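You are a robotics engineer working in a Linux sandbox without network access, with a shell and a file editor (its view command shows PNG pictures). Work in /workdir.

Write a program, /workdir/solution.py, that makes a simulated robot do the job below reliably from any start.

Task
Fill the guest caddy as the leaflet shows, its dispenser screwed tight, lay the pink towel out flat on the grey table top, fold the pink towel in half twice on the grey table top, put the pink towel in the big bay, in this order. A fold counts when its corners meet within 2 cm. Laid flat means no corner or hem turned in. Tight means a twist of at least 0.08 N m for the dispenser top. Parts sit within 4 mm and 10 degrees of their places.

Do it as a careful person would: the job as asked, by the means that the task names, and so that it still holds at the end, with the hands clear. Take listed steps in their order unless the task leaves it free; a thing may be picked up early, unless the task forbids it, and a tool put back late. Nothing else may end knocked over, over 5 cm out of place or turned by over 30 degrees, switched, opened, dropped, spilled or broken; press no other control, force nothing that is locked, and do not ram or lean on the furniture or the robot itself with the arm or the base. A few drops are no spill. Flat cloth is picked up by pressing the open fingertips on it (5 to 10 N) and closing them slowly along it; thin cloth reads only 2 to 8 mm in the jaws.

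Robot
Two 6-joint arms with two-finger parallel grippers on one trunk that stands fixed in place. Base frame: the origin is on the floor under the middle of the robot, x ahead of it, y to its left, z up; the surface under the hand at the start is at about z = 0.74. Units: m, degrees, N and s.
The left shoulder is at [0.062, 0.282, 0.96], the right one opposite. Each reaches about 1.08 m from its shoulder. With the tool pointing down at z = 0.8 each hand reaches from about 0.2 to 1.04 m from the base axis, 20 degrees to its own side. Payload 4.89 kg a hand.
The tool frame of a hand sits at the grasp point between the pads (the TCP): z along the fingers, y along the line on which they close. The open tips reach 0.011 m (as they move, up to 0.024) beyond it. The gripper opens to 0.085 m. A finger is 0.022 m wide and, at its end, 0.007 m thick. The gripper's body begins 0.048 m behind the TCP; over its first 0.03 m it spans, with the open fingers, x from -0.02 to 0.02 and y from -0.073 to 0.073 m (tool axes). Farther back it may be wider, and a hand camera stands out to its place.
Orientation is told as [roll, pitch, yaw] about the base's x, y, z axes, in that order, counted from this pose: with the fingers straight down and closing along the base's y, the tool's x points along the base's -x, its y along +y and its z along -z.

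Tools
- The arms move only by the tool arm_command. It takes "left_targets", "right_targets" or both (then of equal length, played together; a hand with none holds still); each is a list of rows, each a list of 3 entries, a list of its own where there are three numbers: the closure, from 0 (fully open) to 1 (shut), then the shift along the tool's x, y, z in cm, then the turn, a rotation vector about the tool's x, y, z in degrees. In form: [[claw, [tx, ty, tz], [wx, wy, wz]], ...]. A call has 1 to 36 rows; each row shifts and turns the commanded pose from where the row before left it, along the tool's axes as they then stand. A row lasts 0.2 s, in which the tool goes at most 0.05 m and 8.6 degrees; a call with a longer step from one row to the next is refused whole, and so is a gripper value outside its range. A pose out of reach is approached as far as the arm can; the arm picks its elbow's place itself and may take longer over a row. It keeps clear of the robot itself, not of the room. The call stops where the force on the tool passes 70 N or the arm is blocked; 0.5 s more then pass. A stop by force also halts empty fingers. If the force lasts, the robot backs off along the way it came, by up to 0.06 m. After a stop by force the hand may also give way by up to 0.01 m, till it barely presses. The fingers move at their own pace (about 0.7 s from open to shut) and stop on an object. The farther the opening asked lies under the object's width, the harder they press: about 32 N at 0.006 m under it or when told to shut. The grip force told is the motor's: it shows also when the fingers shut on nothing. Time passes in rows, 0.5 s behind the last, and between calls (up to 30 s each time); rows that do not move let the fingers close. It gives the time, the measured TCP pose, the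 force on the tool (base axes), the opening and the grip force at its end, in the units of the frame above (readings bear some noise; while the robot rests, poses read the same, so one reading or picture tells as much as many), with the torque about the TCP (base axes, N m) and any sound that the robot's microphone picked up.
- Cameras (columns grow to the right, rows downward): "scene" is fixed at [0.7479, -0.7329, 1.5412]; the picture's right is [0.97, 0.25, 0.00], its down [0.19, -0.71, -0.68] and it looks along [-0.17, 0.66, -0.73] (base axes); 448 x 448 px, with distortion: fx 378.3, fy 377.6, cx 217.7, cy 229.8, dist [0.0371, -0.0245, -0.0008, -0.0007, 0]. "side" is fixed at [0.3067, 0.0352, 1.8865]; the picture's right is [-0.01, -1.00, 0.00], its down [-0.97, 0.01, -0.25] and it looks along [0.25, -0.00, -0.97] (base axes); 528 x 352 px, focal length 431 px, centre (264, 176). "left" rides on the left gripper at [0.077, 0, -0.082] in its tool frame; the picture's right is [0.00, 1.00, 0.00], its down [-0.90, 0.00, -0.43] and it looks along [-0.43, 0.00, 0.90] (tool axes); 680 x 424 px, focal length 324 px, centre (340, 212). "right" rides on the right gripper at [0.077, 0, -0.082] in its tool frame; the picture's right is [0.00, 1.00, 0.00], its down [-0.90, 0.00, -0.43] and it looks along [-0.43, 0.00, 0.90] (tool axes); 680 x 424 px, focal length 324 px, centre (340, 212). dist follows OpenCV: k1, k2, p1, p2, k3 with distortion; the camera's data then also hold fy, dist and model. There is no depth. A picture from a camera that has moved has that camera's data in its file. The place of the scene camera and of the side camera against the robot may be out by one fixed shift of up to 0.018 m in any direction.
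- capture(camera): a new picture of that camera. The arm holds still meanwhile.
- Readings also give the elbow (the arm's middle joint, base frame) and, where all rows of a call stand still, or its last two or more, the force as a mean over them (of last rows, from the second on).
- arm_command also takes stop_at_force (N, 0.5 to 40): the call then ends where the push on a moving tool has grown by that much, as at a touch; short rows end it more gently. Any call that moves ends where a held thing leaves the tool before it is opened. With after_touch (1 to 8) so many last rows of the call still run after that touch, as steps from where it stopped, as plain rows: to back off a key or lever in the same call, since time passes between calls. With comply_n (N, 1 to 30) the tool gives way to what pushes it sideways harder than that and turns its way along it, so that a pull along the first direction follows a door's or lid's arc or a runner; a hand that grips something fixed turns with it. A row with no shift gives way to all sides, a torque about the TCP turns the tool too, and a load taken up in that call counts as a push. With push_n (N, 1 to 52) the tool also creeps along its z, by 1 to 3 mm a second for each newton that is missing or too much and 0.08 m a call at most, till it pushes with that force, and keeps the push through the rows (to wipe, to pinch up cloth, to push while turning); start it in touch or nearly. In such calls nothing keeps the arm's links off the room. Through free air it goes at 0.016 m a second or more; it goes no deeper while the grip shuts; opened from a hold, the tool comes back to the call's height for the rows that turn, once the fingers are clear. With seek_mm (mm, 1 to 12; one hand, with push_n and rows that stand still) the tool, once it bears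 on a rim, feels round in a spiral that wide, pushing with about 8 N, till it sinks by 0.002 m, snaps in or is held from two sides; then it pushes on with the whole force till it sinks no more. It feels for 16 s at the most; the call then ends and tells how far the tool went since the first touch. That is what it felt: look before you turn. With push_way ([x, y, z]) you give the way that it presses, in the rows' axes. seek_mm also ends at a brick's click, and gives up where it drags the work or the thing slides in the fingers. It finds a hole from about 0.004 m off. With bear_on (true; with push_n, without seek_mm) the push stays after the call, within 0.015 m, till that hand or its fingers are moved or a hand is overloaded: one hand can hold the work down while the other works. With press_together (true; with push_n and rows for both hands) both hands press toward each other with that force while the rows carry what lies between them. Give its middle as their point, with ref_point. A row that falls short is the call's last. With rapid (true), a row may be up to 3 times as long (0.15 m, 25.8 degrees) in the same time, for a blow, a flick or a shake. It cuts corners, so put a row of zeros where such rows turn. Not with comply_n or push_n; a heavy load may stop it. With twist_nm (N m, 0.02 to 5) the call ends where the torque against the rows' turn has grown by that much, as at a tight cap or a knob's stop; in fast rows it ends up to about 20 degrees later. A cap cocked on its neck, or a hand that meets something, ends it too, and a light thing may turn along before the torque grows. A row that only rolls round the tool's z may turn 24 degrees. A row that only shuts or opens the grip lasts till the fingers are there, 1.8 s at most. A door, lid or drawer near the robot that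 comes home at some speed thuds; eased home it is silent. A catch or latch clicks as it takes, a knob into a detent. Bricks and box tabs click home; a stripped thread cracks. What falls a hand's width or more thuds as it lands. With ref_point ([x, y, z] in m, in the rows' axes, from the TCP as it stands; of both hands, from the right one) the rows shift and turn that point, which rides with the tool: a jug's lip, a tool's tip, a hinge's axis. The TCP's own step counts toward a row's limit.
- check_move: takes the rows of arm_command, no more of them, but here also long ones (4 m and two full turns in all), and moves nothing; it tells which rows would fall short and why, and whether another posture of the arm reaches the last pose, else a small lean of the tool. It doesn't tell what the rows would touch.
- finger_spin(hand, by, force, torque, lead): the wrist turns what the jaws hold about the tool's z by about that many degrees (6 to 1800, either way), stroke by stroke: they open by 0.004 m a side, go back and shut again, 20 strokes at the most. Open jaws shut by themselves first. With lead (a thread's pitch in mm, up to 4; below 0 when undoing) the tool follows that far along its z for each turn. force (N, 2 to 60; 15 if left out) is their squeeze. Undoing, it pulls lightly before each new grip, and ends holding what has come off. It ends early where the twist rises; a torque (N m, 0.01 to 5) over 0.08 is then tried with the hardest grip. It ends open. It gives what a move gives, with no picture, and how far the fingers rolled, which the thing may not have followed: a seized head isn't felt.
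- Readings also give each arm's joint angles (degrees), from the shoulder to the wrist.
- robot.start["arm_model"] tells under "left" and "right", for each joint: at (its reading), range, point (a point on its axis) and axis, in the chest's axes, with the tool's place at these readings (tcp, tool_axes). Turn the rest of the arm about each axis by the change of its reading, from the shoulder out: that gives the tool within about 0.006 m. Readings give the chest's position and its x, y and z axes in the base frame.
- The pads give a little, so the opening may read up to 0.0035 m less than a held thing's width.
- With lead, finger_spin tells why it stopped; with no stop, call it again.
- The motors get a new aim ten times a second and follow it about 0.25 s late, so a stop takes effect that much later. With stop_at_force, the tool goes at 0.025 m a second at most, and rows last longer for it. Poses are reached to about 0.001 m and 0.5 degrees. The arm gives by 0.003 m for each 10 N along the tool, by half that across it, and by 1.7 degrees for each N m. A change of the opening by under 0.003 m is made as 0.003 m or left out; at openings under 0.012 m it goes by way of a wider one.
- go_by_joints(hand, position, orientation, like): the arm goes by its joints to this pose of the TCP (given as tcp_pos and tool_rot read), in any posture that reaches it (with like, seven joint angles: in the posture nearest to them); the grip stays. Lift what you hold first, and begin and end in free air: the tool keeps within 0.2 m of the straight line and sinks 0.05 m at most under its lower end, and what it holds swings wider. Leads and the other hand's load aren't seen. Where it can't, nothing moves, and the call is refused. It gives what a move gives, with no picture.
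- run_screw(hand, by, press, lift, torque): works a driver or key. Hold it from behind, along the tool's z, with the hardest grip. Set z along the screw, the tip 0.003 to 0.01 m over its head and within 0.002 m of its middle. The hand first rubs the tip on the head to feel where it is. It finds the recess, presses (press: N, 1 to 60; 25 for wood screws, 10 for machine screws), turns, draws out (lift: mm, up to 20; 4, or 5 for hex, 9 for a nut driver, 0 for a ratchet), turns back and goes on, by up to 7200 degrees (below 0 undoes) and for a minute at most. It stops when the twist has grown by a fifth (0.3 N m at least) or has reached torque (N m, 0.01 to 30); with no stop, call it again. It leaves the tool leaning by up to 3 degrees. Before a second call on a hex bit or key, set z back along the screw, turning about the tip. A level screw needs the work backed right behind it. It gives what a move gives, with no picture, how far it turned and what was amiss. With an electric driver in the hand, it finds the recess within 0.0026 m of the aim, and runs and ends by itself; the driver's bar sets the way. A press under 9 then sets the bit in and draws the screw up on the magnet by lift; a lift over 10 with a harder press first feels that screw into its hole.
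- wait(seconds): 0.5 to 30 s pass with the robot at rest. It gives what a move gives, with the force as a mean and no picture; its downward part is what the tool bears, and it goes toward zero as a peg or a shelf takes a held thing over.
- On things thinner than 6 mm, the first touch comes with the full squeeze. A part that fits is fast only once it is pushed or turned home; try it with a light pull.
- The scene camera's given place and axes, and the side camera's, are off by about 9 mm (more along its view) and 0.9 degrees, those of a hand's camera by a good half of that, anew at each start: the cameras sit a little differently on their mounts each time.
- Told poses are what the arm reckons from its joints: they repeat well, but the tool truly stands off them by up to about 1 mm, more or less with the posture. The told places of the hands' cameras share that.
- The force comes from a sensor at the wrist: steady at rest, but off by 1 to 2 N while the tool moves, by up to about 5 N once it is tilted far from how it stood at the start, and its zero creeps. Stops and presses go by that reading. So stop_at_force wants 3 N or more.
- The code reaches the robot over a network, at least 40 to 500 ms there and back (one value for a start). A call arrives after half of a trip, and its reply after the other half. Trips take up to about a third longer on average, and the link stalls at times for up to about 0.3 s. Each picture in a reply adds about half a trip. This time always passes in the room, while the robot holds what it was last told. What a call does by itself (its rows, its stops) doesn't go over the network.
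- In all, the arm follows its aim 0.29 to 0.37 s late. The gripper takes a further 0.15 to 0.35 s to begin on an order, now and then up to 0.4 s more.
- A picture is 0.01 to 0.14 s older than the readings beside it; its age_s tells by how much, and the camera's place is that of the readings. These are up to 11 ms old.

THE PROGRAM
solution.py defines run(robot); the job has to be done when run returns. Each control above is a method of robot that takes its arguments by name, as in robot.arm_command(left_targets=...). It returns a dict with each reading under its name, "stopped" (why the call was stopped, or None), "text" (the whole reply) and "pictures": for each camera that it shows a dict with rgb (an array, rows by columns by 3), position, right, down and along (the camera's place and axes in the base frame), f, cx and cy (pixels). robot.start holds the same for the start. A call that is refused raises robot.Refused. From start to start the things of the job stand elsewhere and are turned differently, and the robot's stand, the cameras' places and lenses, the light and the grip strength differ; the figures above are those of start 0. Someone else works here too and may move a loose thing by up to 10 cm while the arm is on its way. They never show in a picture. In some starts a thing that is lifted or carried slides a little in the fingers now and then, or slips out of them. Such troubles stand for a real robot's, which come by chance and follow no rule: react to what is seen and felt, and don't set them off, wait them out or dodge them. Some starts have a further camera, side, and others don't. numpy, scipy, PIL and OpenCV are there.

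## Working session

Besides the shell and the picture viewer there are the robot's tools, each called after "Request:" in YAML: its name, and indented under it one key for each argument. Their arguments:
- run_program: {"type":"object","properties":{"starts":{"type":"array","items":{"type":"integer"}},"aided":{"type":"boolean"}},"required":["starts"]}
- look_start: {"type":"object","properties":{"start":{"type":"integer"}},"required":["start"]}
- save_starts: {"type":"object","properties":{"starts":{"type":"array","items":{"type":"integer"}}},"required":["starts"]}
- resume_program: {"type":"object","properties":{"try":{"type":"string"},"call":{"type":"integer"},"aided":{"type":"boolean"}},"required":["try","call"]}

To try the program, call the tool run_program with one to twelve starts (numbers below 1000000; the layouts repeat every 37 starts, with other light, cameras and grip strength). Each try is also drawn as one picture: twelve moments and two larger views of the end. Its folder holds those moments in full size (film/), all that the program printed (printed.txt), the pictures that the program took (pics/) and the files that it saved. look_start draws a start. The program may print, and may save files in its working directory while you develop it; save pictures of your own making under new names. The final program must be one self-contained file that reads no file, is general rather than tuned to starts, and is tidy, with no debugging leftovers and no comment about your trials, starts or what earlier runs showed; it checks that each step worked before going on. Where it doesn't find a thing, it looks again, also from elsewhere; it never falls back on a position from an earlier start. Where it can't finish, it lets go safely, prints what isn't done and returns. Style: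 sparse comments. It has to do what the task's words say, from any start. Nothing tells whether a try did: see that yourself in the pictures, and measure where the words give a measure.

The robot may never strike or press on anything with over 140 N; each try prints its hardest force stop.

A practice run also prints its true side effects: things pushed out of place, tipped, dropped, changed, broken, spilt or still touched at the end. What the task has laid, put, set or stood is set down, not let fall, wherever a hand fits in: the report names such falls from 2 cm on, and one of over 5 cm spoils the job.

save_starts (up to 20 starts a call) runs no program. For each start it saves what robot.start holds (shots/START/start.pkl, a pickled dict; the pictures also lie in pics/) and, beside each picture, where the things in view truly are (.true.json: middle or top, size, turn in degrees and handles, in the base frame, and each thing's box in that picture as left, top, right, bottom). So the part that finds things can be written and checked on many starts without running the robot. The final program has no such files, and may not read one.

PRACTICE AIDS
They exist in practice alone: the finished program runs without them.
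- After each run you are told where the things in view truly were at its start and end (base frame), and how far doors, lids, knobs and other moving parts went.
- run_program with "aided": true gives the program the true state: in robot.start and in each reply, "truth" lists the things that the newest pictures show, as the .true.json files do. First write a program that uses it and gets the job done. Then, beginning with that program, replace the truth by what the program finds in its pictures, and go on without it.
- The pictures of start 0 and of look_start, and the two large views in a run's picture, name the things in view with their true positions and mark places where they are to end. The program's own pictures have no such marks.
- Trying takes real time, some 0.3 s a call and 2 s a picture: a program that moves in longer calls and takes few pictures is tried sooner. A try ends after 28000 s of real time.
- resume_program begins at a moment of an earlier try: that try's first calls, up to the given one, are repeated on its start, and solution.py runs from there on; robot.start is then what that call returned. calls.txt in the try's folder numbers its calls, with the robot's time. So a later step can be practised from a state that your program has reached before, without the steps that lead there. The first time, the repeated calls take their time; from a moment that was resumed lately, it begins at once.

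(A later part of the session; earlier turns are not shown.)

```bash
cd /workdir; cat src/a_base.py src/a_dbg.py src/b_arm.py
```

```text
import math

import cv2
import numpy as np
from scipy.ndimage import gaussian_filter1d, minimum_filter1d
from scipy.spatial import ConvexHull
from scipy.spatial.transform import Rotation

DOWN = np.diag([-1.0, 1.0, -1.0])
UP = np.array([0.0, 0.0, 1.0])
TABLE = 0.74


def vec(*a):
    return np.array(a, float)


def unit(v):
    v = np.asarray(v, float)
    return v / (np.linalg.norm(v) + 1e-12)


def norm(v):
    return float(np.linalg.norm(v))


def rot(v):
    """Rotation matrix of a rotation vector in degrees."""
    return cv2.Rodrigues(np.radians(np.asarray(v, float)))[0]


def rotvec(R):
    return Rotation.from_matrix(R).as_rotvec(degrees=True)


def rz(a):
    return rot([0, 0, a])


def heading(a):
    return vec(math.cos(math.radians(a)), math.sin(math.radians(a)), 0)


def bearing(v):
    return math.degrees(math.atan2(v[1], v[0]))


def wrap(a, period=360.0):
    return (a + period / 2) % period - period / 2


def at(p, z):
    return vec(p[0], p[1], z)


def tool(yaw=0.0, pitch=0.0, roll=0.0):
    """Tool axes: fingers down, then rolled, pitched and turned about the base axes."""
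    return rz(yaw) @ rot([0, pitch, 0]) @ rot([roll, 0, 0]) @ DOWN


def yaw_of(R):
    """The yaw of tool axes, whichever way they lean."""
    return math.degrees(math.atan2(-R[1, 0] - R[0, 1], R[1, 1] - R[0, 0]))


def angle(a, b):
    return math.degrees(math.acos(np.clip(unit(a) @ unit(b), -1, 1)))


class Pose:
    def __init__(self, p, R=None):
        self.p, self.R = np.array(p, float), np.eye(3) if R is None else R

    def __call__(self, *x):
        return np.asarray(x[0] if len(x) == 1 else x, float) @ self.R.T + self.p

    def __matmul__(self, other):
        return Pose(self(other.p), self.R @ other.R)

    def __add__(self, shift):
        return Pose(self.p + shift, self.R)

    def inverse(self):
        return Pose(-self.R.T @ self.p, self.R.T)

    @property
    def yaw(self):
        return bearing(self.R[:, 0])

    @property
    def tilt(self):
        return angle(self.R[:, 2], UP)


class Failed(Exception):
    """A step did not work."""

import time, pickle
T0 = time.time()
_LOG = open('log.txt', 'w')
TRUTH = {}
NOW = [0.0]
NAMES = {'bottle': 'square dispenser bottle', 'jar': 'round guest jar', 'lid': 'wooden jar lid', 'holder': 'oblong soap holder', 'soap': 'yellow guest soap', 'pump': 'dispenser top', 'caddy': 'guest caddy'}
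def _f(x):
    if isinstance(x, np.ndarray): return str(np.round(x, 1 if np.abs(x).max() > 3 else 3).tolist()).replace(' ', '')
    return '%.3f' % x if isinstance(x, (float, np.floating)) else x
def log(*a):
    print('%4.0f' % NOW[0], *[_f(x) for x in a], file=_LOG, flush=True)
def show(B, tag, h, goal=None):
    NOW[0] = B.reply['time_s']
    log(tag, h.side[0], h.p if goal is None else 'off ' + str(((h.p - goal) * 1000).round(1)), 'yaw %.0f' % yaw_of(h.R), 'F', h.force.round(1), 'gap %.1f' % (h.gap * 1000), (B.reply['stopped'] or '')[:160])
_N = [0]
def keep(job, hand, reply):
    NOW[0] = job.body.reply['time_s']
    t = {t['name']: t for t in reply.get('truth', [])}
    TRUTH.clear(); TRUTH.update(t)
    p = dict(reply['pictures'][hand.side]); p['png'] = cv2.imencode('.png', p.pop('rgb'))[1]
    p.update(tag=_N[0], cam=hand.side, truth=t, tool=(hand.p, hand.R, hand.gap), time=NOW[0], fix=(hand.mount['fix'].p, hand.mount['fix'].R, hand.mount.get('grey')),
             parts={n: (q.p, q.R) for n, q in list(job.room.parts.items()) + [(k, getattr(job.room, k)) for k in ('caddy', 'board', 'leaflet')] if q})
    with open('views.pkl', 'ab') as f: pickle.dump(p, f)
    log('pic', _N[0], hand.side[0]); _N[0] += 1
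def err(name, pose):
    t = TRUTH.get(NAMES[name])
    if not t: return ''
    s = CADDY if name == 'caddy' else SHAPES[name]
    return 'err %s tilt %.0f/%s' % (((pose((s.low + s.high) / 2) - t['centre']) * 1000).round(1), pose.tilt, t['tilt'])
V = {}
def towel_truth(tag=''):
    t = TRUTH.get('pink towel')
    if t:
        c = np.array(t['own_corners'])
        log('  T' + tag, c, t['lies_open'], t['top_z'], 'sides', np.array([norm(c[i] - c[(i + 1) % 4]) for i in range(4)]))
def towel_log(o):
    towel_truth()
    pose, half = o.box()
    log('  O', pose.p[:2], '%.1f' % pose.yaw, 2 * half, 'area %.3f' % o.share, 'whole' if o.whole else 'cut', 'FLAT' if o.is_flat() else '', ' '.join('%s:%.1f' % (_f(c.tip[:2]), c.fault) for c in o.corners if c.fault < 3))
def peek(job):
    r = job.robot.capture(camera='scene')
    TRUTH.clear(); TRUTH.update({t['name']: t for t in r.get('truth', [])}); towel_truth('p')
def keep_start(robot):
    pickle.dump({k: v for k, v in robot.start.items() if k not in ('pictures', 'truth', 'text')}, open('start.pkl', 'wb'))
def which(p):
    t = TRUTH.get('pink towel')
    if not t: return -2
    d = np.linalg.norm((np.array(t['own_corners']) - p)[:, :2], axis=1)
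    return d.argmin() if d.min() < 0.02 else -1


def tip_reach(gap):
    """How far the finger tips stand beyond the TCP at an opening."""
    return float(np.interp(gap, [0, 0.021, 0.0425, 0.059, 0.072, 0.0852], [0.0244, 0.0246, 0.0227, 0.0193, 0.016, 0.0114]))


def claw_for(gap):
    return float(np.clip(1 - gap / 0.0852, 0, 1))


class Hand:
    """Latest readings and the kinematics of one arm."""

    def __init__(self, side, start):
        self.side = side
        self.sign = 1 if side == 'left' else -1
        self.claw, self.held, self.bite = 0.0, None, None
        self.mount = {'fix': Pose([0, 0, 0]), 'known': False}
        model = start['arm_model'][side]
        chest, axes = vec(*start['chest position']), np.array(start['chest axes']).T
        used = [k for k, a in enumerate(model['axis']) if norm(a) > 0.5]
        self.used = used
        self.q0 = np.array(model['at'])[used]
        self.limits = np.array(model['range'])[used]
        self.points = np.array(model['point'])[used] @ axes.T + chest
        self.axes = np.array([unit(axes @ model['axis'][k]) for k in used])
        self.read(start)
        self.p0, self.R0 = self.p, self.R

    def read(self, reply):
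        s = self.side
        roll, pitch, yaw = reply[s + '_tool_rot']
        self.p, self.R = vec(*reply[s + '_tcp_pos']), tool(yaw, pitch, roll)
        self.force = vec(*reply.get(s + '_mean force', reply[s + '_ft_force']))
        self.torque = vec(*reply[s + '_torque'])
        self.gap = reply[s + '_finger_gap']
        self.q = np.array(reply[s + '_joint angles'])[self.used]

    @property
    def pose(self):
        return Pose(self.p, self.R)

    def chain(self, q):
        R, t = np.eye(3), np.zeros(3)
        points, axes = [], []
        for a, c, dq in zip(self.axes, self.points, q - self.q0):
            points.append(R @ c + t)
            axes.append(R @ a)
            J = rot(a * dq)
            R, t = R @ J, R @ (c - J @ c) + t
        return R @ self.p0 + t, R @ self.R0, np.array(points), np.array(axes)

    def swing(self, p):
        return bearing(p - self.points[0]) - bearing(self.p0 - self.points[0])

    def solve(self, pose):
        """The joint angles and the joints' places for a pose, or None."""
        q = self.q0.copy()
        swing = self.swing(pose(0, 0, -0.24))
        q[0] += swing * self.axes[0, 2]
        q[5] = wrap(q[5] + (yaw_of(pose.R) - yaw_of(self.R0) - swing) * self.axes[5, 2])
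        for _ in range(25):
            p, R, points, axes = self.chain(q)
            e = np.r_[pose.p - p, 0.3 * np.radians(rotvec(pose.R @ R.T))]
            if norm(e) < 1e-3:
                return q, points
            J = np.c_[np.cross(axes, p - points), 0.3 * axes].T
            dq = np.degrees(J.T @ np.linalg.solve(J @ J.T + 1e-4 * np.eye(6), e))
            q += dq * min(1, 25 / (np.abs(dq).max() + 1e-9))
        return None

    def reaches(self, pose):
        """Whether the arm takes this pose with ease, its wrist clear of the table and of the trunk."""
        solved = self.solve(pose)
        if not solved or pose.p[0] < 0.22:
            return False
        q, points = solved
        return bool((q > self.limits[:, 0] + 6).all() and (q < self.limits[:, 1] - 6).all() and q[2] > 20
                    and abs(q[4] - 90) < 68 and points[3, 2] > TABLE + 0.09 and norm((points[5] - points[0])[:2]) > 0.225)

    def balls(self, pose):
        """Balls (x, y, z, radius) that cover the hand, the wrist and the forearm at a pose."""
        balls = [(*pose(p), r) for *p, r in ((0, 0, -0.24, 0.06), (0, 0, -0.16, 0.05), (0, -0.035, -0.075, 0.04), (0, 0.035, -0.075, 0.04),
                                             (0.075, 0, -0.087, 0.035), (0, 0, -0.01, 0.035))]
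        solved = self.solve(pose)
        if solved:
            elbow, first, second = solved[1][2:5]
            balls += [(*p, 0.06) for p in (second, first, 0.75 * first + 0.25 * elbow, 0.5 * (first + elbow))]
        return np.array(balls)

    def eased(self, p, R, axis=None):
        """These tool axes, leaned as little as the arm needs to reach p."""
        if axis is None:
            axis = unit(np.cross(UP, p - self.points[0]))
        for lean in (0, 12, -12, 24, -24, 36, -36, 48, -48):
            if self.reaches(Pose(p, rot(axis * lean) @ R)):
                return rot(axis * lean) @ R
        raise Failed('a pose is out of reach')

    def sweep(self, start, goal, shares):
        """Poses between two others, turning the way round that the wrist allows."""
        yaws = [wrap(yaw_of(q.R) - self.swing(q.p)) + self.swing(q.p) for q in (start, goal)]
        ends = [rz(-y) @ q.R for y, q in zip(yaws, (start, goal))]
        spin = rotvec(ends[1] @ ends[0].T)
        return [Pose(start.p + t * (goal.p - start.p), rz(yaws[0] + t * (yaws[1] - yaws[0])) @ rot(t * spin) @ ends[0]) for t in shares]


class Body:
    """Both arms: turns lists of way points (position, axes, claw) into rows."""

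    def __init__(self, robot):
        self.robot = robot
        self.left, self.right = Hand('left', robot.start), Hand('right', robot.start)
        self.reply = robot.start

    def call(self, name, **args):
        self.reply = getattr(self.robot, name)(**args)
        self.left.read(self.reply)
        self.right.read(self.reply)
        return self.reply

    def apart(self, poses):
        """The free distance between the arms; a hand without a pose stands where it is."""
        a, b = (h.balls(poses.get(h, h.pose)) for h in (self.left, self.right))
        return (np.linalg.norm(a[:, None, :3] - b[:, :3], axis=2) - a[:, 3:] - b[:, 3]).min()

    def rows(self, paths, step, turn):
        state = {h: (h.p, h.R, h.claw) for h in paths}
        rows = {h: [] for h in paths}
        for k in range(len(next(iter(paths.values())))):
            legs, n = {}, 1
            for h, path in paths.items():
                p, R, claw = state[h]
                goal = tuple(path[k]) + (None,) * (3 - len(path[k]))
                state[h] = tuple(old if new is None else new for old, new in zip(state[h], goal))
                legs[h] = (state[h][0] - p, R, rotvec(R.T @ state[h][1]))
                n = max(n, math.ceil(norm(legs[h][0]) / step), math.ceil(norm(legs[h][2]) / turn))
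            for h, (shift, R, spin) in legs.items():
                for _ in range(n):
                    rows[h].append([float(state[h][2]), (R.T @ shift * 100 / n).tolist(), (spin / n).tolist()])
                    R = R @ rot(spin / n)
        return rows

    def play(self, paths, step=0.048, turn=8.4, **options):
        """Run way points for one or both hands; returns why it stopped, or None."""
        rows = self.rows(paths, step, turn)
        poses = {h: h.pose for h in paths}
        least = min(0.015, self.apart(poses) - 0.005)
        for k, row in enumerate(zip(*rows.values())):
            poses = {h: q @ Pose(vec(*r[1]) / 100, rot(r[2])) for (h, q), r in zip(poses.items(), row)}
            if (len(rows[next(iter(rows))]) - k) % 2 and self.apart(poses) < least:
                raise Failed('the arms would meet')
        for k in range(0, len(next(iter(rows.values()))), 36):
            part = {h.side + '_targets': r[k:k + 36] for h, r in rows.items()}
            reply = self.call('arm_command', **part, **options)
            for h, r in rows.items():
                h.claw = r[k:k + 36][-1][0]
            if reply['stopped']:
                return reply['stopped']
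        return None

    def go(self, hand, *path, **options):
        return self.play({hand: path}, **options)
```

```bash
cd /workdir; cat src/h_towel.py
```

```text
AWAY, LEFT = vec(1, 0, 0), vec(0, 1, 0)
HANG, ZONE = 0.235, 0.47
HEM, ASIDE = 0.008, 0.018


class Bite:
    """A pinch near a tip of the cloth, which lies this way from it. The outer finger starts at the offset and closes inward."""

    def __init__(self, tip, way, inward, offset, yaw, opening, layers):
        self.tip, self.inward, self.offset, self.yaw = tip, inward, offset, yaw
        self.twist, self.opening, self.layers = yaw - bearing(way), opening, layers

    def pose(self, hand):
        tips = at(self.tip + self.offset + self.inward * self.opening / 2, TABLE + 0.0035 * self.layers + 0.006)
        R = hand.eased(tips + 0.02 * UP, tool(self.yaw), self.inward)
        return Pose(tips - R[:, 2] * tip_reach(self.opening), R)


class Handling(Job):
    """Looking at, pinching and carrying cloth."""

    def tips(self, hand):
        return hand.pose(0, 0, tip_reach(hand.gap))

    def holds(self, hand):
        return hand.claw > 0.99 and hand.gap > 0.001

    def way(self, hand):
        """The way that the cloth leaves the jaws."""
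        return heading(yaw_of(hand.R) - hand.bite.twist)

    def carry(self, *stations, step=0.04):
        """Take hands through stations, each {hand: (finger tips, way that the cloth leaves the jaws)}."""
        paths, last = {h: [] for h in stations[0]}, {h: h.pose for h in stations[0]}
        for station in stations:
            goals = {}
            for h, (tips, way) in station.items():
                R = h.eased(tips + 0.024 * UP, tool(bearing(way) + h.bite.twist))
                goals[h] = Pose(tips - R[:, 2] * tip_reach(0), R)
            shares = (0.5, 1) if max(norm(rotvec(last[h].R.T @ q.R)) for h, q in goals.items()) > 40 else (1,)
            for h, q in goals.items():
                paths[h] += [(s.p, s.R) for s in h.sweep(last[h], q, shares)]
            last = goals
        stop = self.body.play(paths, step=step)
        for h in paths: show(self.body, 'carry', h, last[h].p)  #D
        if stop or min(h.gap for h in paths) < 0.001:
            raise Failed(f'the towel was lost or caught ({stop})')

    def raised(self, hands, *heights):
        """Stations straight above the hands."""
        return [{h: (self.tips(h) + z * UP, self.way(h)) for h in hands} for z in heights]

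    def hover(self, goals):
        """Take hands to poses through the free air over the table; an idle hand makes way."""
        for h in self.hands:
            if h not in goals and not self.holds(h) and norm(h.p - self.rest(h).p) > 0.02:
                goals[h] = (self.rest(h), 0.0)
        paths = {}
        for h, (goal, claw) in goals.items():
            level = max(min(h.p[2], goal.p[2]), TABLE + (0.14 if norm((goal.p - h.p)[:2]) > 0.06 else 0))
            if max(h.p[1], goal.p[1]) > self.room.caddy.p[1] - 0.02:
                level = max(level, TABLE + 0.23)
            way = h.sweep(h.pose, goal, (0, 0.5, 1))
            paths[h] = [(at(q.p, max(q.p[2], level)), q.R, claw) for q in way] + [(goal.p, goal.R)]
        stop = self.body.play(paths) if paths else None
        if stop:
            raise Failed(f'the arm stopped on its way ({stop})')

    def outline(self, hand, target, distance, z=CLOTH):
        """Look down on the towel; the target appears just above the fingers."""
        poses = [aimed(at(target, TABLE) + 0.21 * distance * AWAY, tool(0, pitch), distance) for pitch in (16, 6, -4, 26, -14, -24)]
        self.hover({hand: (next((q for q in poses if hand.reaches(q)), poses[2]), 0.0)})
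        outline = Outline(self.look(hand), z)
        towel_log(outline)  #D
        return outline

    def can_pinch(self, hand, bite):
        try:
            pose = bite.pose(hand)
        except Failed:
            return False
        cloud = pose(gripper_cloud(bite.opening))
        return (self.room.clearance(cloud[cloud[:, 2] > TABLE + 0.02]) > 0.002
                and (not self.holds(self.other(hand)) or self.body.apart({hand: pose + 0.06 * UP}) > 0.02))

    def handiest(self, hand, tip, way, later, choices, opening, layers=1):
        """Of the choices (way to close, offset), the best pinch for cloth that is to lie another way later; or None."""
        bites = [Bite(tip, way, inward, offset, bearing(inward) + side, opening, layers) for inward, offset in choices for side in (90, -90)]
        bites.sort(key=lambda b: wrap(b.yaw - hand.swing(tip)) ** 2 + 2 * wrap(bearing(later) + b.twist + 15 * hand.sign) ** 2)
        return next((b for b in bites if self.can_pinch(hand, b)), None)

    def bite(self, hand, corner, later):
        """A pinch at a corner; cloth buckles best along one of its hems."""
        hems = [rz(turn) @ corner.inward for turn in (45, -45)]
        return self.handiest(hand, corner.tip, corner.inward, later, [(a, HEM * a + ASIDE * b) for a, b in (hems, hems[::-1])], V['open'])

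    def pinch(self, bites):
        """Press the open finger tips on the cloth and close them along it; returns the hands that missed."""
        starts = {h: b.pose(h) for h, b in bites.items()}
        press = 7 if max(b.layers for b in bites.values()) == 1 else 10
        self.hover({h: (q + 0.03 * UP, claw_for(bites[h].opening)) for h, q in starts.items()})
        stop = self.body.play({h: [(q.p + 0.008 * UP,), (q.p,)] for h, q in starts.items()}, step=0.012)
        stop = stop or self.body.play({h: [(None,)] * 6 for h in bites}, push_n=press)
        shares = np.r_[np.linspace(0, 1, round(max(b.opening for b in bites.values()) / 0.005) + 1)[1:], 1, 1]
        stop = stop or self.body.play({h: [(h.p + b.inward * t * b.opening / 2, None, claw_for((1 - t) * b.opening)) for t in shares]
                                       for h, b in bites.items()}, push_n=press)
        for h, b in bites.items():
            h.bite = b
            show(self.body, 'pinch %.0f c%d' % (b.opening * 1000, which(b.tip)), h, starts[h].p)  #D
        missed = [h for h, b in bites.items() if stop or not 0.0007 + 0.0015 * b.layers < h.gap < 0.01 + 0.005 * b.layers]
        if missed:
            self.release(missed)
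        return missed

    def take(self, bites):
        """Pinch up the cloth; a hand that misses looks again and bites wider."""
        if not all(bites.values()):
            raise Failed('the cloth is out of reach')
        for _ in range(3):
            bites = {h: bites[h] for h in self.pinch(bites)}
            if not bites:
                return
            for h, b in bites.items():
                corners = self.outline(h, b.tip + 0.02 * AWAY, 0.28).corners
                b.tip = min([c.tip for c in corners if norm(c.tip - b.tip) < 0.04] or [b.tip], key=lambda p: norm(p - b.tip))
                b.opening, b.offset = min(b.opening + 0.009, 0.08), b.offset + 0.003 * b.inward
        raise Failed('the cloth could not be pinched')

    def release(self, hands):
        """Open by the outer finger, so that the pinched ridge falls flat, and lift off."""
        paths = {}
        for h in hands:
            out = h.R[:, 1] * np.sign(wrap(h.bite.yaw - bearing(h.bite.inward))) * (h.bite.opening / 2 - 0.003)
            paths[h] = [(h.p + t * at(out, 0), None, claw_for(0.006 + t * (h.bite.opening - 0.006))) for t in (0.25, 0.5, 0.75, 1, 1, 1)]
            paths[h] += [(h.p + t * at(out, 0) + z * UP,) for t, z in ((1.3, 0.02), (1.4, 0.06))]
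        self.body.play(paths, step=0.021)

    def drop(self):
        """Set down what is still held of the towel, drawn out so that a corner shows."""
        held, c = [h for h in self.hands if self.holds(h)], self.centre
        if len(held) == 2:
            self.release([self.right])
        self.hover({})
        if held:
            hand, way = held[0], -held[0].sign * LEFT
            self.carry(*self.raised([hand], 0.03), *[{hand: (c + d * way + z * UP, way)} for d, z in
                                                     ((0.1, 0.36), (0.17, 0.36), (0.14, 0.28), (0.02, 0.15), (-0.13, 0.025))])
            self.release([hand])

    def nudge(self, hand, face, way, shift):
        """Slide a thing along by pushing on its face with the flanks of both fingers."""
        p = face - 0.011 * way + (0.003 + tip_reach(0.085)) * UP
        R = hand.eased(p, tool(bearing(way) % 180), AWAY)
        self.hover({hand: (Pose(p - 0.008 * way + 0.04 * UP, R), 0.0)})
        self.body.go(hand, (p - 0.008 * way,), step=0.014)
        self.body.go(hand, (p + shift * way,), step=0.005, stop_at_force=25)
        show(self.body, 'nudge', hand)  #D
        moved = (hand.p - p) @ way * way
        self.body.go(hand, (hand.p - 0.006 * way,), (hand.p - 0.006 * way + 0.06 * UP,))
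        return moved

    def free_band(self):
        """The levels y between which the table is free of the board and the caddy."""
        return self.room.board(0, 0.085, 0)[1], self.room.caddy(vec(-1, 1)[:, None] * (0.13, 0, 0) - (0, 0.14, 0))[:, 1].min()

    def ease_caddy(self):
        """Where the towel would be cramped, slide the empty caddy aside a little."""
        room, (low, high) = self.room, self.free_band()
        shift = min(ZONE - 0.03 - high + low, 0.035)
        if shift > 0.008:
            room.caddy += self.nudge(self.left, room.caddy(0, 0.0446, FLOOR + 0.005), room.caddy.R[:, 1], shift)

    def make_room(self):
        """Slide the board aside a little and mark out where the towel is to lie."""
        room, (low, high) = self.room, self.free_band()
        shift = min(ZONE - high + low, 0.04)
        if shift > 0.008:
            room.board = Pose(room.board.p + self.nudge(self.right, room.board(0, 0.085, 0), -room.caddy.R[:, 1], shift), room.caddy.R)
        low, high = self.free_band()
        self.near, self.far = room.caddy.p[0] - 0.18, room.caddy.p[0] + 0.15
        if room.leaflet:
            foot = room.leaflet(np.linspace(-0.21, 0.21, 15)[:, None] * LEFT)
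            self.far = min(foot[foot[:, 1] < high + 0.02, 0], default=self.far)
        x = min(self.far - SHORT / 2 - 0.045, max(0.49, (self.near + self.far) / 2))
        self.centre = vec(x, min(max((low + high) / 2, high - ZONE / 2), high - LONG / 2 - 0.016), TABLE)
        log('zone', self.near, self.far, low, high, self.centre, shift)  #D


class Spreading(Handling):
    """Laying the towel out flat."""

    def stretch(self):
        """Draw the hands apart till the cloth between them is taut; returns its length."""
        n = min(34, int((0.49 - norm(self.tips(self.left) - self.tips(self.right))) / 0.007))
        rows = {h.side + '_targets': [[1.0, (h.R.T @ LEFT * h.sign * d).tolist(), [0, 0, 0]] for d in [0.35] * max(n, 1) + [-0.4]] for h in self.hands}
        self.body.call('arm_command', **rows, stop_at_force=3.5, after_touch=1)
        if min(h.gap for h in self.hands) < 0.001:
            raise Failed('the towel slipped')
        return norm(self.tips(self.left) - self.tips(self.right))

    def lift(self, x, z, ways):
        """Raise the two held corners side by side and pull the cloth between them taut."""
        apart = np.clip(norm(self.tips(self.left) - self.tips(self.right)), 0.26, 0.39)
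        self.carry({h: (self.tips(h) + 0.05 * UP - h.sign * 0.005 * LEFT, self.way(h)) for h in self.hands},
                   {h: (vec(x, self.centre[1] + h.sign * apart / 2, z), way) for h, way in zip(self.hands, ways)})
        return self.stretch()

    def drape(self, start, end, hang, ways, low):
        """Lay the hanging cloth down so that it trails from the level x = start to the hands at x = end."""
        s = np.sign(end - start)
        path = [(start, hang + 0.02), (start + s * 0.035, hang - 0.015), (end - s * 0.4 * hang, 0.45 * hang + low),
                (end - s * 0.035, 0.02 + low), (end - s * 0.01, low + 0.002), (end, low)]
        aside = min(0, self.free_band()[1] - 0.03 - self.tips(self.left)[1])
        self.carry(*[{h: (vec(x, self.tips(h)[1] + aside, TABLE + z), way) for h, way in zip(self.hands, ways)} for x, z in path], step=0.025)

    def lay_edge(self, s):
        """With the corners of a long edge in the hands, lift the towel and lay it out; s = 1 lays away from the robot."""
        ways = [unit(vec(-s, -h.sign, 0)) for h in self.hands]
        start = np.clip(self.centre[0] - s * (SHORT / 2 + 0.07), max(self.near - 0.03, 0.27), self.far)
        length = self.lift(start, TABLE + HANG + 0.05, ways)
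        log('edge length', length, [round(wrap(h.bite.twist + bearing(w), 180)) for h, w in zip(self.hands, ways)])  #D
        peek(self)  #D
        self.drape(start, self.centre[0] + s * (SHORT / 2 - 0.035), HANG, ways, V['low'])
        self.release(self.hands)

    def let_corner_go(self, hand):
        way = -hand.sign * LEFT
        self.carry({hand: (at(self.tips(hand), TABLE + 0.012) + 0.035 * way, way)})
        self.release([hand])

    def first_corner(self, heap):
        """Pinch a corner that stands out from the heap, with whichever hand suits; returns that hand."""
        options = [(heap.awkwardness(c, heading(55 * h.sign)) + 1.5 * (h is self.right) + sum(0.7 for p in self.bitten if norm(p - c.tip) < 0.03), h, c)
                   for h in self.hands for c in heap.corners + [heap.tip(heading(a)) for a in range(0, 360, 60)]]
        for _, hand, corner in sorted(options, key=lambda o: o[0]):
            bite = self.bite(hand, corner, -hand.sign * LEFT)
            if bite:
                self.bitten.append(corner.tip)
                self.take({hand: bite})
                return hand
        raise Failed('no corner is within reach')

    def trail(self, hand):
        """Hang the towel from the held corner and drag it till a clean corner trails behind; returns that."""
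        way, c = -hand.sign * LEFT, self.centre
        for turn in (0, 45, -45):
            self.hover({})
            self.carry(*self.raised([hand], 0.03, 0.1), {hand: (c + 0.15 * way + 0.51 * UP, rz(turn) @ way)})
            if turn:
                beat = (hand.R.T @ (7.5 * UP - 6 * way))
                self.body.call('arm_command', **{hand.side + '_targets': [[1.0, (beat * s).tolist(), [0, 0, 0]] for s in (1, -1, 0) * 3 + (0,)]}, rapid=True)
            self.carry(*[{hand: (c + way * d + z * UP, rz(turn) @ way)} for d, z in ((0.13, 0.46), (0.07, 0.41), (-0.1, 0.34), (-0.27, 0.27))])
            outline = self.outline(self.other(hand), c + 0.06 * way, 0.36)
            last = outline.tip(way)
            log('last', norm(last.tip - self.tips(hand)))  #D
            if norm(last.tip - self.tips(hand)) < 0.335:
                raise Failed('what is held is no corner')
            corners = [q for q in outline.corners if (last.tip - q.tip) @ way < 0.09 and (q.tip - self.tips(hand)) @ way > 0.19]
            corner = min(corners + [last], key=lambda q: q.fault + (last.tip - q.tip) @ way / 0.2 + angle(q.inward, -way) / 200)
            log('trailing', corner.tip, corner.fault, norm(corner.tip - self.tips(hand)))  #D
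            if corner.fault < 1.15:
                break
        return corner

    def open_out(self, heap):
        """From any corner: get hold of a long edge, if need be by way of a diagonal, and lay that out."""
        hand, c, ways = self.first_corner(heap), self.centre, (-LEFT, LEFT)
        other, corner = self.other(hand), self.trail(hand)
        self.take({other: self.bite(other, corner, hand.sign * LEFT)})
        s = np.sign(np.cross(self.tips(hand) - corner.tip, corner.inward)[2]) * hand.sign
        length = self.lift(c[0], TABLE + 0.28, ways)
        log('diagonal', length, s)  #D
        peek(self)  #D
        if length < 0.398:
            return self.lay_edge(s)
        start = min(self.far - 0.035, c[0] + 0.15)
        self.drape(start, start - 0.25, 0.21, ways, 0.03)
        self.take_flap(vec(start - 0.11, c[1], 0))

    def take_flap(self, flaps):
        """Of the towel doubled along its diagonal, take the upper flap by its long edge and lay it out."""
        hand = self.left
        self.let_corner_go(hand)
        outline = self.outline(hand, flaps + 0.07 * LEFT - 0.03 * AWAY, 0.38)
        if outline.right_flap_on_top():
            log('right flap')  #D
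            corner = self.outline(hand, flaps + (-0.09, 0.16, 0), 0.3).tip(heading(115))
            self.take({hand: self.bite(hand, corner, unit(vec(-1, -1, 0)))})
            hand = self.right
            self.let_corner_go(hand)
            outline = self.outline(hand, flaps - 0.05 * LEFT, 0.33)
        self.take({hand: self.bite(hand, outline.tip(heading(18 * hand.sign)), unit(vec(-1, -hand.sign, 0)))})
        self.lay_edge(1)

    def take_long_edge(self, outline):
        """Pinch two corners that bound a long edge, if there are such; returns which way to lay it, or 0."""
        pairs, slack = [], 1.8 if outline.share > 0.75 else 1
        for a in outline.corners:
            for b in outline.corners:
                along = a.tip - b.tip
                off = abs(angle(a.inward, -along) - 45) + abs(angle(b.inward, along) - 45)
                if (along[1] > 0.25 and abs(norm(along) - LONG) < 0.023 * slack and max(a.fault, b.fault) < 1.4 * slack and off < 28 * slack
                        and np.cross(along, a.inward)[2] * np.cross(along, b.inward)[2] > 0):
                    pairs.append((a.fault + b.fault + off / 20 + abs(norm(along) - LONG) / 0.01 + 0.5 * a.inward[0], a, b))
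        for _, a, b in sorted(pairs, key=lambda p: p[0]):
            s = np.sign(np.cross(a.tip - b.tip, a.inward)[2])
            bites = {h: self.bite(h, c, vec(-s, -h.sign, 0)) for h, c in zip(self.hands, (a, b))}
            if all(bites.values()):
                self.take(bites)
                return s
        return 0

    def spread(self):
        """Work on the towel till it lies flat; returns its outline."""
        self.bitten = []
        for _ in range(14):
            try:
                outline = self.outline(self.right, self.centre, 0.52)
                if outline.is_flat() and self.long_hem(outline):
                    return outline
                if NOW[0] > V.get('limit', 1e9): break  #D
                s = outline.share > 0.55 and self.take_long_edge(outline)
                self.lay_edge(s) if s else self.open_out(outline)
            except Failed as trouble:
                print(f'towel: {trouble}')
                log('FAILED', trouble)  #D
                self.drop()
        raise Failed('the towel could not be laid flat')

    def long_hem(self, flat):
        """Pinches across a long hem of the flat towel, and the way in which they are to take it; or None."""
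        far_left, near_left, near_right, far_right = flat.four()
        for corners, way in (((far_left, far_right), -AWAY), ((near_left, near_right), AWAY)):
            along = unit(corners[0].tip - corners[1].tip)
            inward = np.cross(along, UP) * way[0]
            bites = {h: self.handiest(h, c.tip, inward, way, [(inward, HEM * inward - h.sign * ASIDE * along)], V['f1']['open'])
                     for h, c in zip(self.hands, corners)}
            if all(bites.values()):
                return bites, way
        return None
```

```bash
cd /workdir; cat src/i_fold.py src/j_run.py src/x_towel.py; cat src/g_outline.py
```

```text
class Folding(Spreading):
    """Folding the towel and putting it away."""

    def double(self, marks, way, length, spans, P):
        """Hang the cloth from its held edge, lay the lower half out from the marks and bring the held edge back onto the other.

        The spans tell, for each hand, where the corners lie from its mark.
        """
        layers = next(iter(marks)).bite.layers
        behind = {h: h.bite.offset @ h.bite.inward + h.bite.opening for h in marks}
        half, hang = length / 2, length - np.mean(list(behind.values()))
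        low = 0.003 * layers

        def stations(*path):
            return [{h: (at(p + d * way, TABLE + z), way) for h, p in marks.items()} for d, z in path]

        def arc(*angles):
            return [{h: (at(p + (half + (half - behind[h] - P['short']) * math.cos(a)) * way,
                            TABLE + low + P['high'] * a / math.pi + P['arch'] * (hang - half) * math.sin(a)), way) for h, p in marks.items()}
                    for a in np.radians(angles)]

        self.carry(*self.raised(marks, 0.02, 0.06), *stations((-0.03, hang + 0.06)), step=0.03)
        peek(self)  #D
        self.carry(*stations((-0.03, hang + 0.025), (0.005, hang - 0.012), (0.55 * hang, 0.62 * hang)), *arc(40), step=0.02)
        peek(self)  #D
        self.carry(*arc(65, 90, 115), step=0.015)
        shifts = {}
        for h in marks:
            outline = Outline(self.look(h), TABLE + low)
            found = [c.tip - at(marks[h] + span, c.tip[2]) for span in spans[h] for c in outline.corners if c.fault < 3 and c.inward @ way > 0.3]
            shifts[h] = [s for s in found if abs(s @ way) < 0.05 and abs(s @ np.cross(UP, way)) < 0.03]
            towel_truth('mid'); log('shifts', marks[h], *shifts[h])  #D
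        seen = sum(shifts.values(), [])
        mean = np.mean(seen, axis=0) if seen else 0 * UP
        for h in marks:
            marks[h] = marks[h] + mean + (np.mean(shifts[h] or [mean], axis=0) - mean) @ way * way
        self.carry(*arc(140, 162, 180), step=0.015)
        for h in marks: self.look(h); towel_truth('end'); log('tips', self.tips(h), marks[h])  #D
        self.release(marks)

    def fold(self, flat):
        bites, way = self.long_hem(flat)
        self.take(bites)
        apart = norm(self.tips(self.left) - self.tips(self.right))
        x = min(self.far - 0.05, self.centre[0] + 0.115) - (way[0] > 0) * SHORT / 2
        marks = {h: vec(x, self.centre[1] + h.sign * apart / 2, TABLE) for h in self.hands}
        self.double(marks, way, SHORT + 0.008, {h: [h.sign * ASIDE * LEFT] for h in self.hands}, V['f1'])
        return self.outline(self.right, at((x, self.centre[1]), TABLE) + SHORT / 4 * way, 0.4, CLOTH + 0.003)

    def fold_again(self, strip):
        hand, (far, near, _, _), (pose, half) = self.left, strip.four(), strip.box()
        inward = -pose.R[:, 1]
        self.take({hand: self.handiest(hand, far.tip, inward, -LEFT, [(inward, (near.tip - far.tip) / 2 + 0.01 * inward)], V['f2']['open'], 2)})
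        mark = vec(pose.p[0], self.centre[1] + 0.15, TABLE)
        self.double({hand: mark}, -LEFT, LONG + 0.008, {hand: [s * half[0] * AWAY for s in (1, -1)]}, V['f2'])
        return self.outline(hand, mark - LONG / 4 * LEFT, 0.32, CLOTH + 0.006)

    def stow(self, packet):
        """Lift the packet by its back and lay it lengthwise into the bay."""
        hand, room, (pose, half), P = self.left, self.room, packet.box(), V['f3']
        corner, way, turned = packet.four()[2], pose.R[:, 1], -room.caddy.R[:, 0]
        self.take({hand: self.handiest(hand, corner.tip, way, turned, [(way, pose(0, P['edge'] - half[1], 0) - corner.tip)], P['open'], 4)})
        peek(self)  #D
        start, end = self.tips(hand), pose(0, half[1], 0)
        hang = (end - start) @ way
        high, foot = TABLE + hang + 0.065, room.caddy(-half[1], BAY_Y, FLOOR)
        self.carry(*[{hand: (at(start + d * hang * way, TABLE + 0.01 + z * hang), way)} for d, z in ((0.03, 0.2), (0.25, 0.6), (0.7, 0.95))],
                   {hand: (at(end - 0.02 * way, high), way)}, step=0.02)
        self.carry({hand: (at(foot - 0.02 * turned, high), turned)}, step=0.03)
        self.carry(*[{hand: (foot - turned * d + z * UP, turned)} for d, z in
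                     ((0.02, hang + 0.025), (0.035, hang), (0.45 * hang, 0.72 * hang), (0.8 * hang, 0.36 * hang), (hang, 0.016))], step=0.015)
        self.release([hand])
        self.outline(hand, room.caddy(0.02, BAY_Y - 0.03, 0), 0.36, CLOTH + 0.012)


class Whole(Filling, Folding):
    pass


def run(robot):
    job = Whole(robot)
    job.fill()

STARTS = {0.4156: 17, 0.6687: 54, 0.6346: 91, 0.6242: 128, 0.6366: 165, 0.6336: 202, 0.6166: 16, 0.6458: 53, 0.4121: 90, 0.5361: 33, 0.5704: 70, 0.543: 107}
def run(robot):
    job = Whole(robot)
    s = STARTS.get(round(robot.start['right_tcp_pos'][0], 4), 16); k = list(STARTS.values()).index(s)
    variant(k)
    log(s, V)
    job.survey()
    job.room.cloth[:] = 0
    try:
        job.ease_caddy()
        job.make_room()
        job.stow(job.fold_again(job.fold(job.spread())))
    except Failed as e:
        log('END', e)
def variant(k):
    V.update(limit=215, open=(0.044, 0.05)[k % 2], low=(0.008, 0.02)[k // 2 % 2],
             f1=dict(open=(0.042, 0.048)[k // 2 % 2], short=0.0, arch=(0.84, 0.95)[k // 6], high=(0.009, 0.022)[k % 2]),
             f2=dict(open=(0.052, 0.06)[k // 2 % 2], short=0.0, arch=(0.8, 0.92)[k // 6], high=(0.012, 0.026)[k % 2]),
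             f3=dict(open=0.055, edge=(0.004, 0.012)[k % 2]))


LONG, SHORT = 0.412, 0.27
CLOTH = TABLE + 0.003


class Corner:
    def __init__(self, tip, inward, fault):
        self.tip, self.inward, self.fault = tip, inward, fault


class Outline:
    """The towel's border in one picture, taken to lie on the level z."""

    def __init__(self, view, z=CLOTH):
        self.view = view
        mask = np.uint8(view.colour('pink') * view.clear > 0.5)
        mask = cv2.medianBlur(cv2.morphologyEx(mask, cv2.MORPH_CLOSE, np.ones((3, 3), np.uint8)), 3)
        blobs = [b for b in cv2.findContours(mask, cv2.RETR_EXTERNAL, cv2.CHAIN_APPROX_NONE)[0] if cv2.contourArea(b) > 1500]
        if not blobs:
            raise Failed('the towel is not to be seen')
        loop = view.ground(gaussian_filter1d(max(blobs, key=cv2.contourArea)[:, 0].astype(float), 1.2, axis=0, mode='wrap'), z)
        area = np.cross(loop, np.roll(loop, -1, axis=0))[:, 2].sum() / 2
        self.points = resample(loop if area > 0 else loop[::-1], 0.002)[0]
        self.share, self.middle = abs(area) / (LONG * SHORT), self.points.mean(axis=0)
        self.real = sample(cv2.erode(view.clear, np.ones((7, 7), np.uint8)), view.project(self.points)) > 0.9
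        self.whole = self.real.mean() > 0.98
        behind, ahead = (np.roll(self.points, n, axis=0) - self.points for n in (10, -10))
        inner = np.degrees(np.arctan2(np.cross(ahead, behind)[:, 2], (ahead * behind).sum(axis=1))) % 360
        sharpest = (inner < 135) & (inner == minimum_filter1d(inner, 21, mode='wrap'))
        self.corners = [self.corner(k) for k in np.flatnonzero(sharpest & (minimum_filter1d(self.real, 15, mode='wrap') > 0))]

    def corner(self, k):
        """The corner at a border point; its fault tells how unlike a corner of the hem it looks."""
        lines, crooked = [], 0
        for s in (1, -1):
            arm = self.points.take(k + s * np.arange(3, 20), axis=0, mode='wrap')
            middle = arm.mean(axis=0)
            _, sizes, axes = np.linalg.svd(arm - middle)
            lines.append((middle, axes[0] * np.sign(axes[0] @ (arm[-1] - arm[0]))))
            crooked += sizes[1] / 4
        (p, a), (q, b) = lines
        meet = p + a * np.linalg.lstsq(np.c_[a, -b], q - p, rcond=None)[0][0]
        blunt = norm(meet - self.points[k])
        inward = unit(np.cross(UP, a - b) + a + b)
        return Corner(meet if blunt < 0.005 else self.points[k], inward, abs(angle(a, b) - 90) / 20 + blunt / 0.006 + crooked / 0.002)

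    def awkwardness(self, corner, way):
        """Low for a clean corner that stands out from the heap, if possible this way."""
        return corner.fault + angle(corner.inward, self.middle - corner.tip) / 45 - (corner.tip - self.middle) @ way / 0.08

    def tip(self, way):
        """The corner that stands out farthest this way."""
        k = np.where(self.real, self.points @ way, -9).argmax()
        near = [c for c in self.corners if norm(c.tip - self.points[k]) < 0.02]
        return min(near, key=lambda c: c.fault) if near else self.corner(k)

    def seam(self, start, way):
        """How clearly an edge runs on over the cloth from a place, about this way."""
        along, across = np.arange(0.012, 0.075, 0.002)[:, None, None], np.arange(-0.012, 0.0121, 0.001)[:, None]
        best = 0
        for turn in range(-14, 15, 2):
            d = rz(turn) @ way
            light = sample(self.view.light, self.view.project(start + along * d + across * np.cross(UP, d)))
            sharp = light - gaussian_filter1d(light, 3, axis=1)
            best = max(best, np.abs(np.median(sharp, axis=0))[5:-5].max())
        return best

    def right_flap_on_top(self):
        """Of the towel doubled along its diagonal, which flap lies uppermost."""
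        right, left = self.tip(heading(-25)), self.tip(heading(25))
        between = self.points[(self.points[:, 1] > right.tip[1]) & (self.points[:, 1] < left.tip[1]) & self.real
                              & (self.points[:, 0] > min(left.tip[0], right.tip[0]) - 0.09)]
        if len(between) < 15:
            return True
        notch = between[((between - right.tip) @ np.cross(left.tip - right.tip, UP)).argmin()]
        return self.seam(notch, unit(notch - right.tip)) > self.seam(notch, unit(notch - left.tip))

    def beyond(self, place, way):
        """How far the border that faces this way lies beyond a place, or None."""
        facing = np.cross(np.roll(self.points, -3, axis=0) - np.roll(self.points, 3, axis=0), UP) @ way > 0.0105
        offsets = self.points - at(place, self.middle[2])
        near = self.real & facing & (np.abs(offsets @ way) < 0.035) & (np.abs(offsets @ np.cross(UP, way)) < 0.04)
        return np.median(offsets[near] @ way) if near.sum() > 6 else None

    def box(self):
        """The enclosing rectangle: its pose, with x away from the robot, and its half sizes."""
        centre, size, turn = cv2.minAreaRect(np.float32(self.points[:, :2]))
        yaw = wrap(turn, 90)
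        return Pose(at(centre, self.middle[2]), rz(yaw)), vec(*size[::1 if round((turn - yaw) / 90) % 2 == 0 else -1]) / 2

    def four(self):
        """The corners nearest to those of the rectangle: far left, near left, near right, far right."""
        pose, half = self.box()
        return [self.tip(pose.R @ unit(np.sign(p))) for p in frame(*half)]

    def is_flat(self):
        corners = self.four()
        tips = np.array([c.tip for c in corners])
        sides = np.linalg.norm(tips - np.roll(tips, -1, axis=0), axis=1) / (SHORT, LONG, SHORT, LONG)
        return (self.whole and (np.abs(sides - 1) < 0.045).all() and max(c.fault for c in corners) < 2.2 and self.share > 0.99)
```

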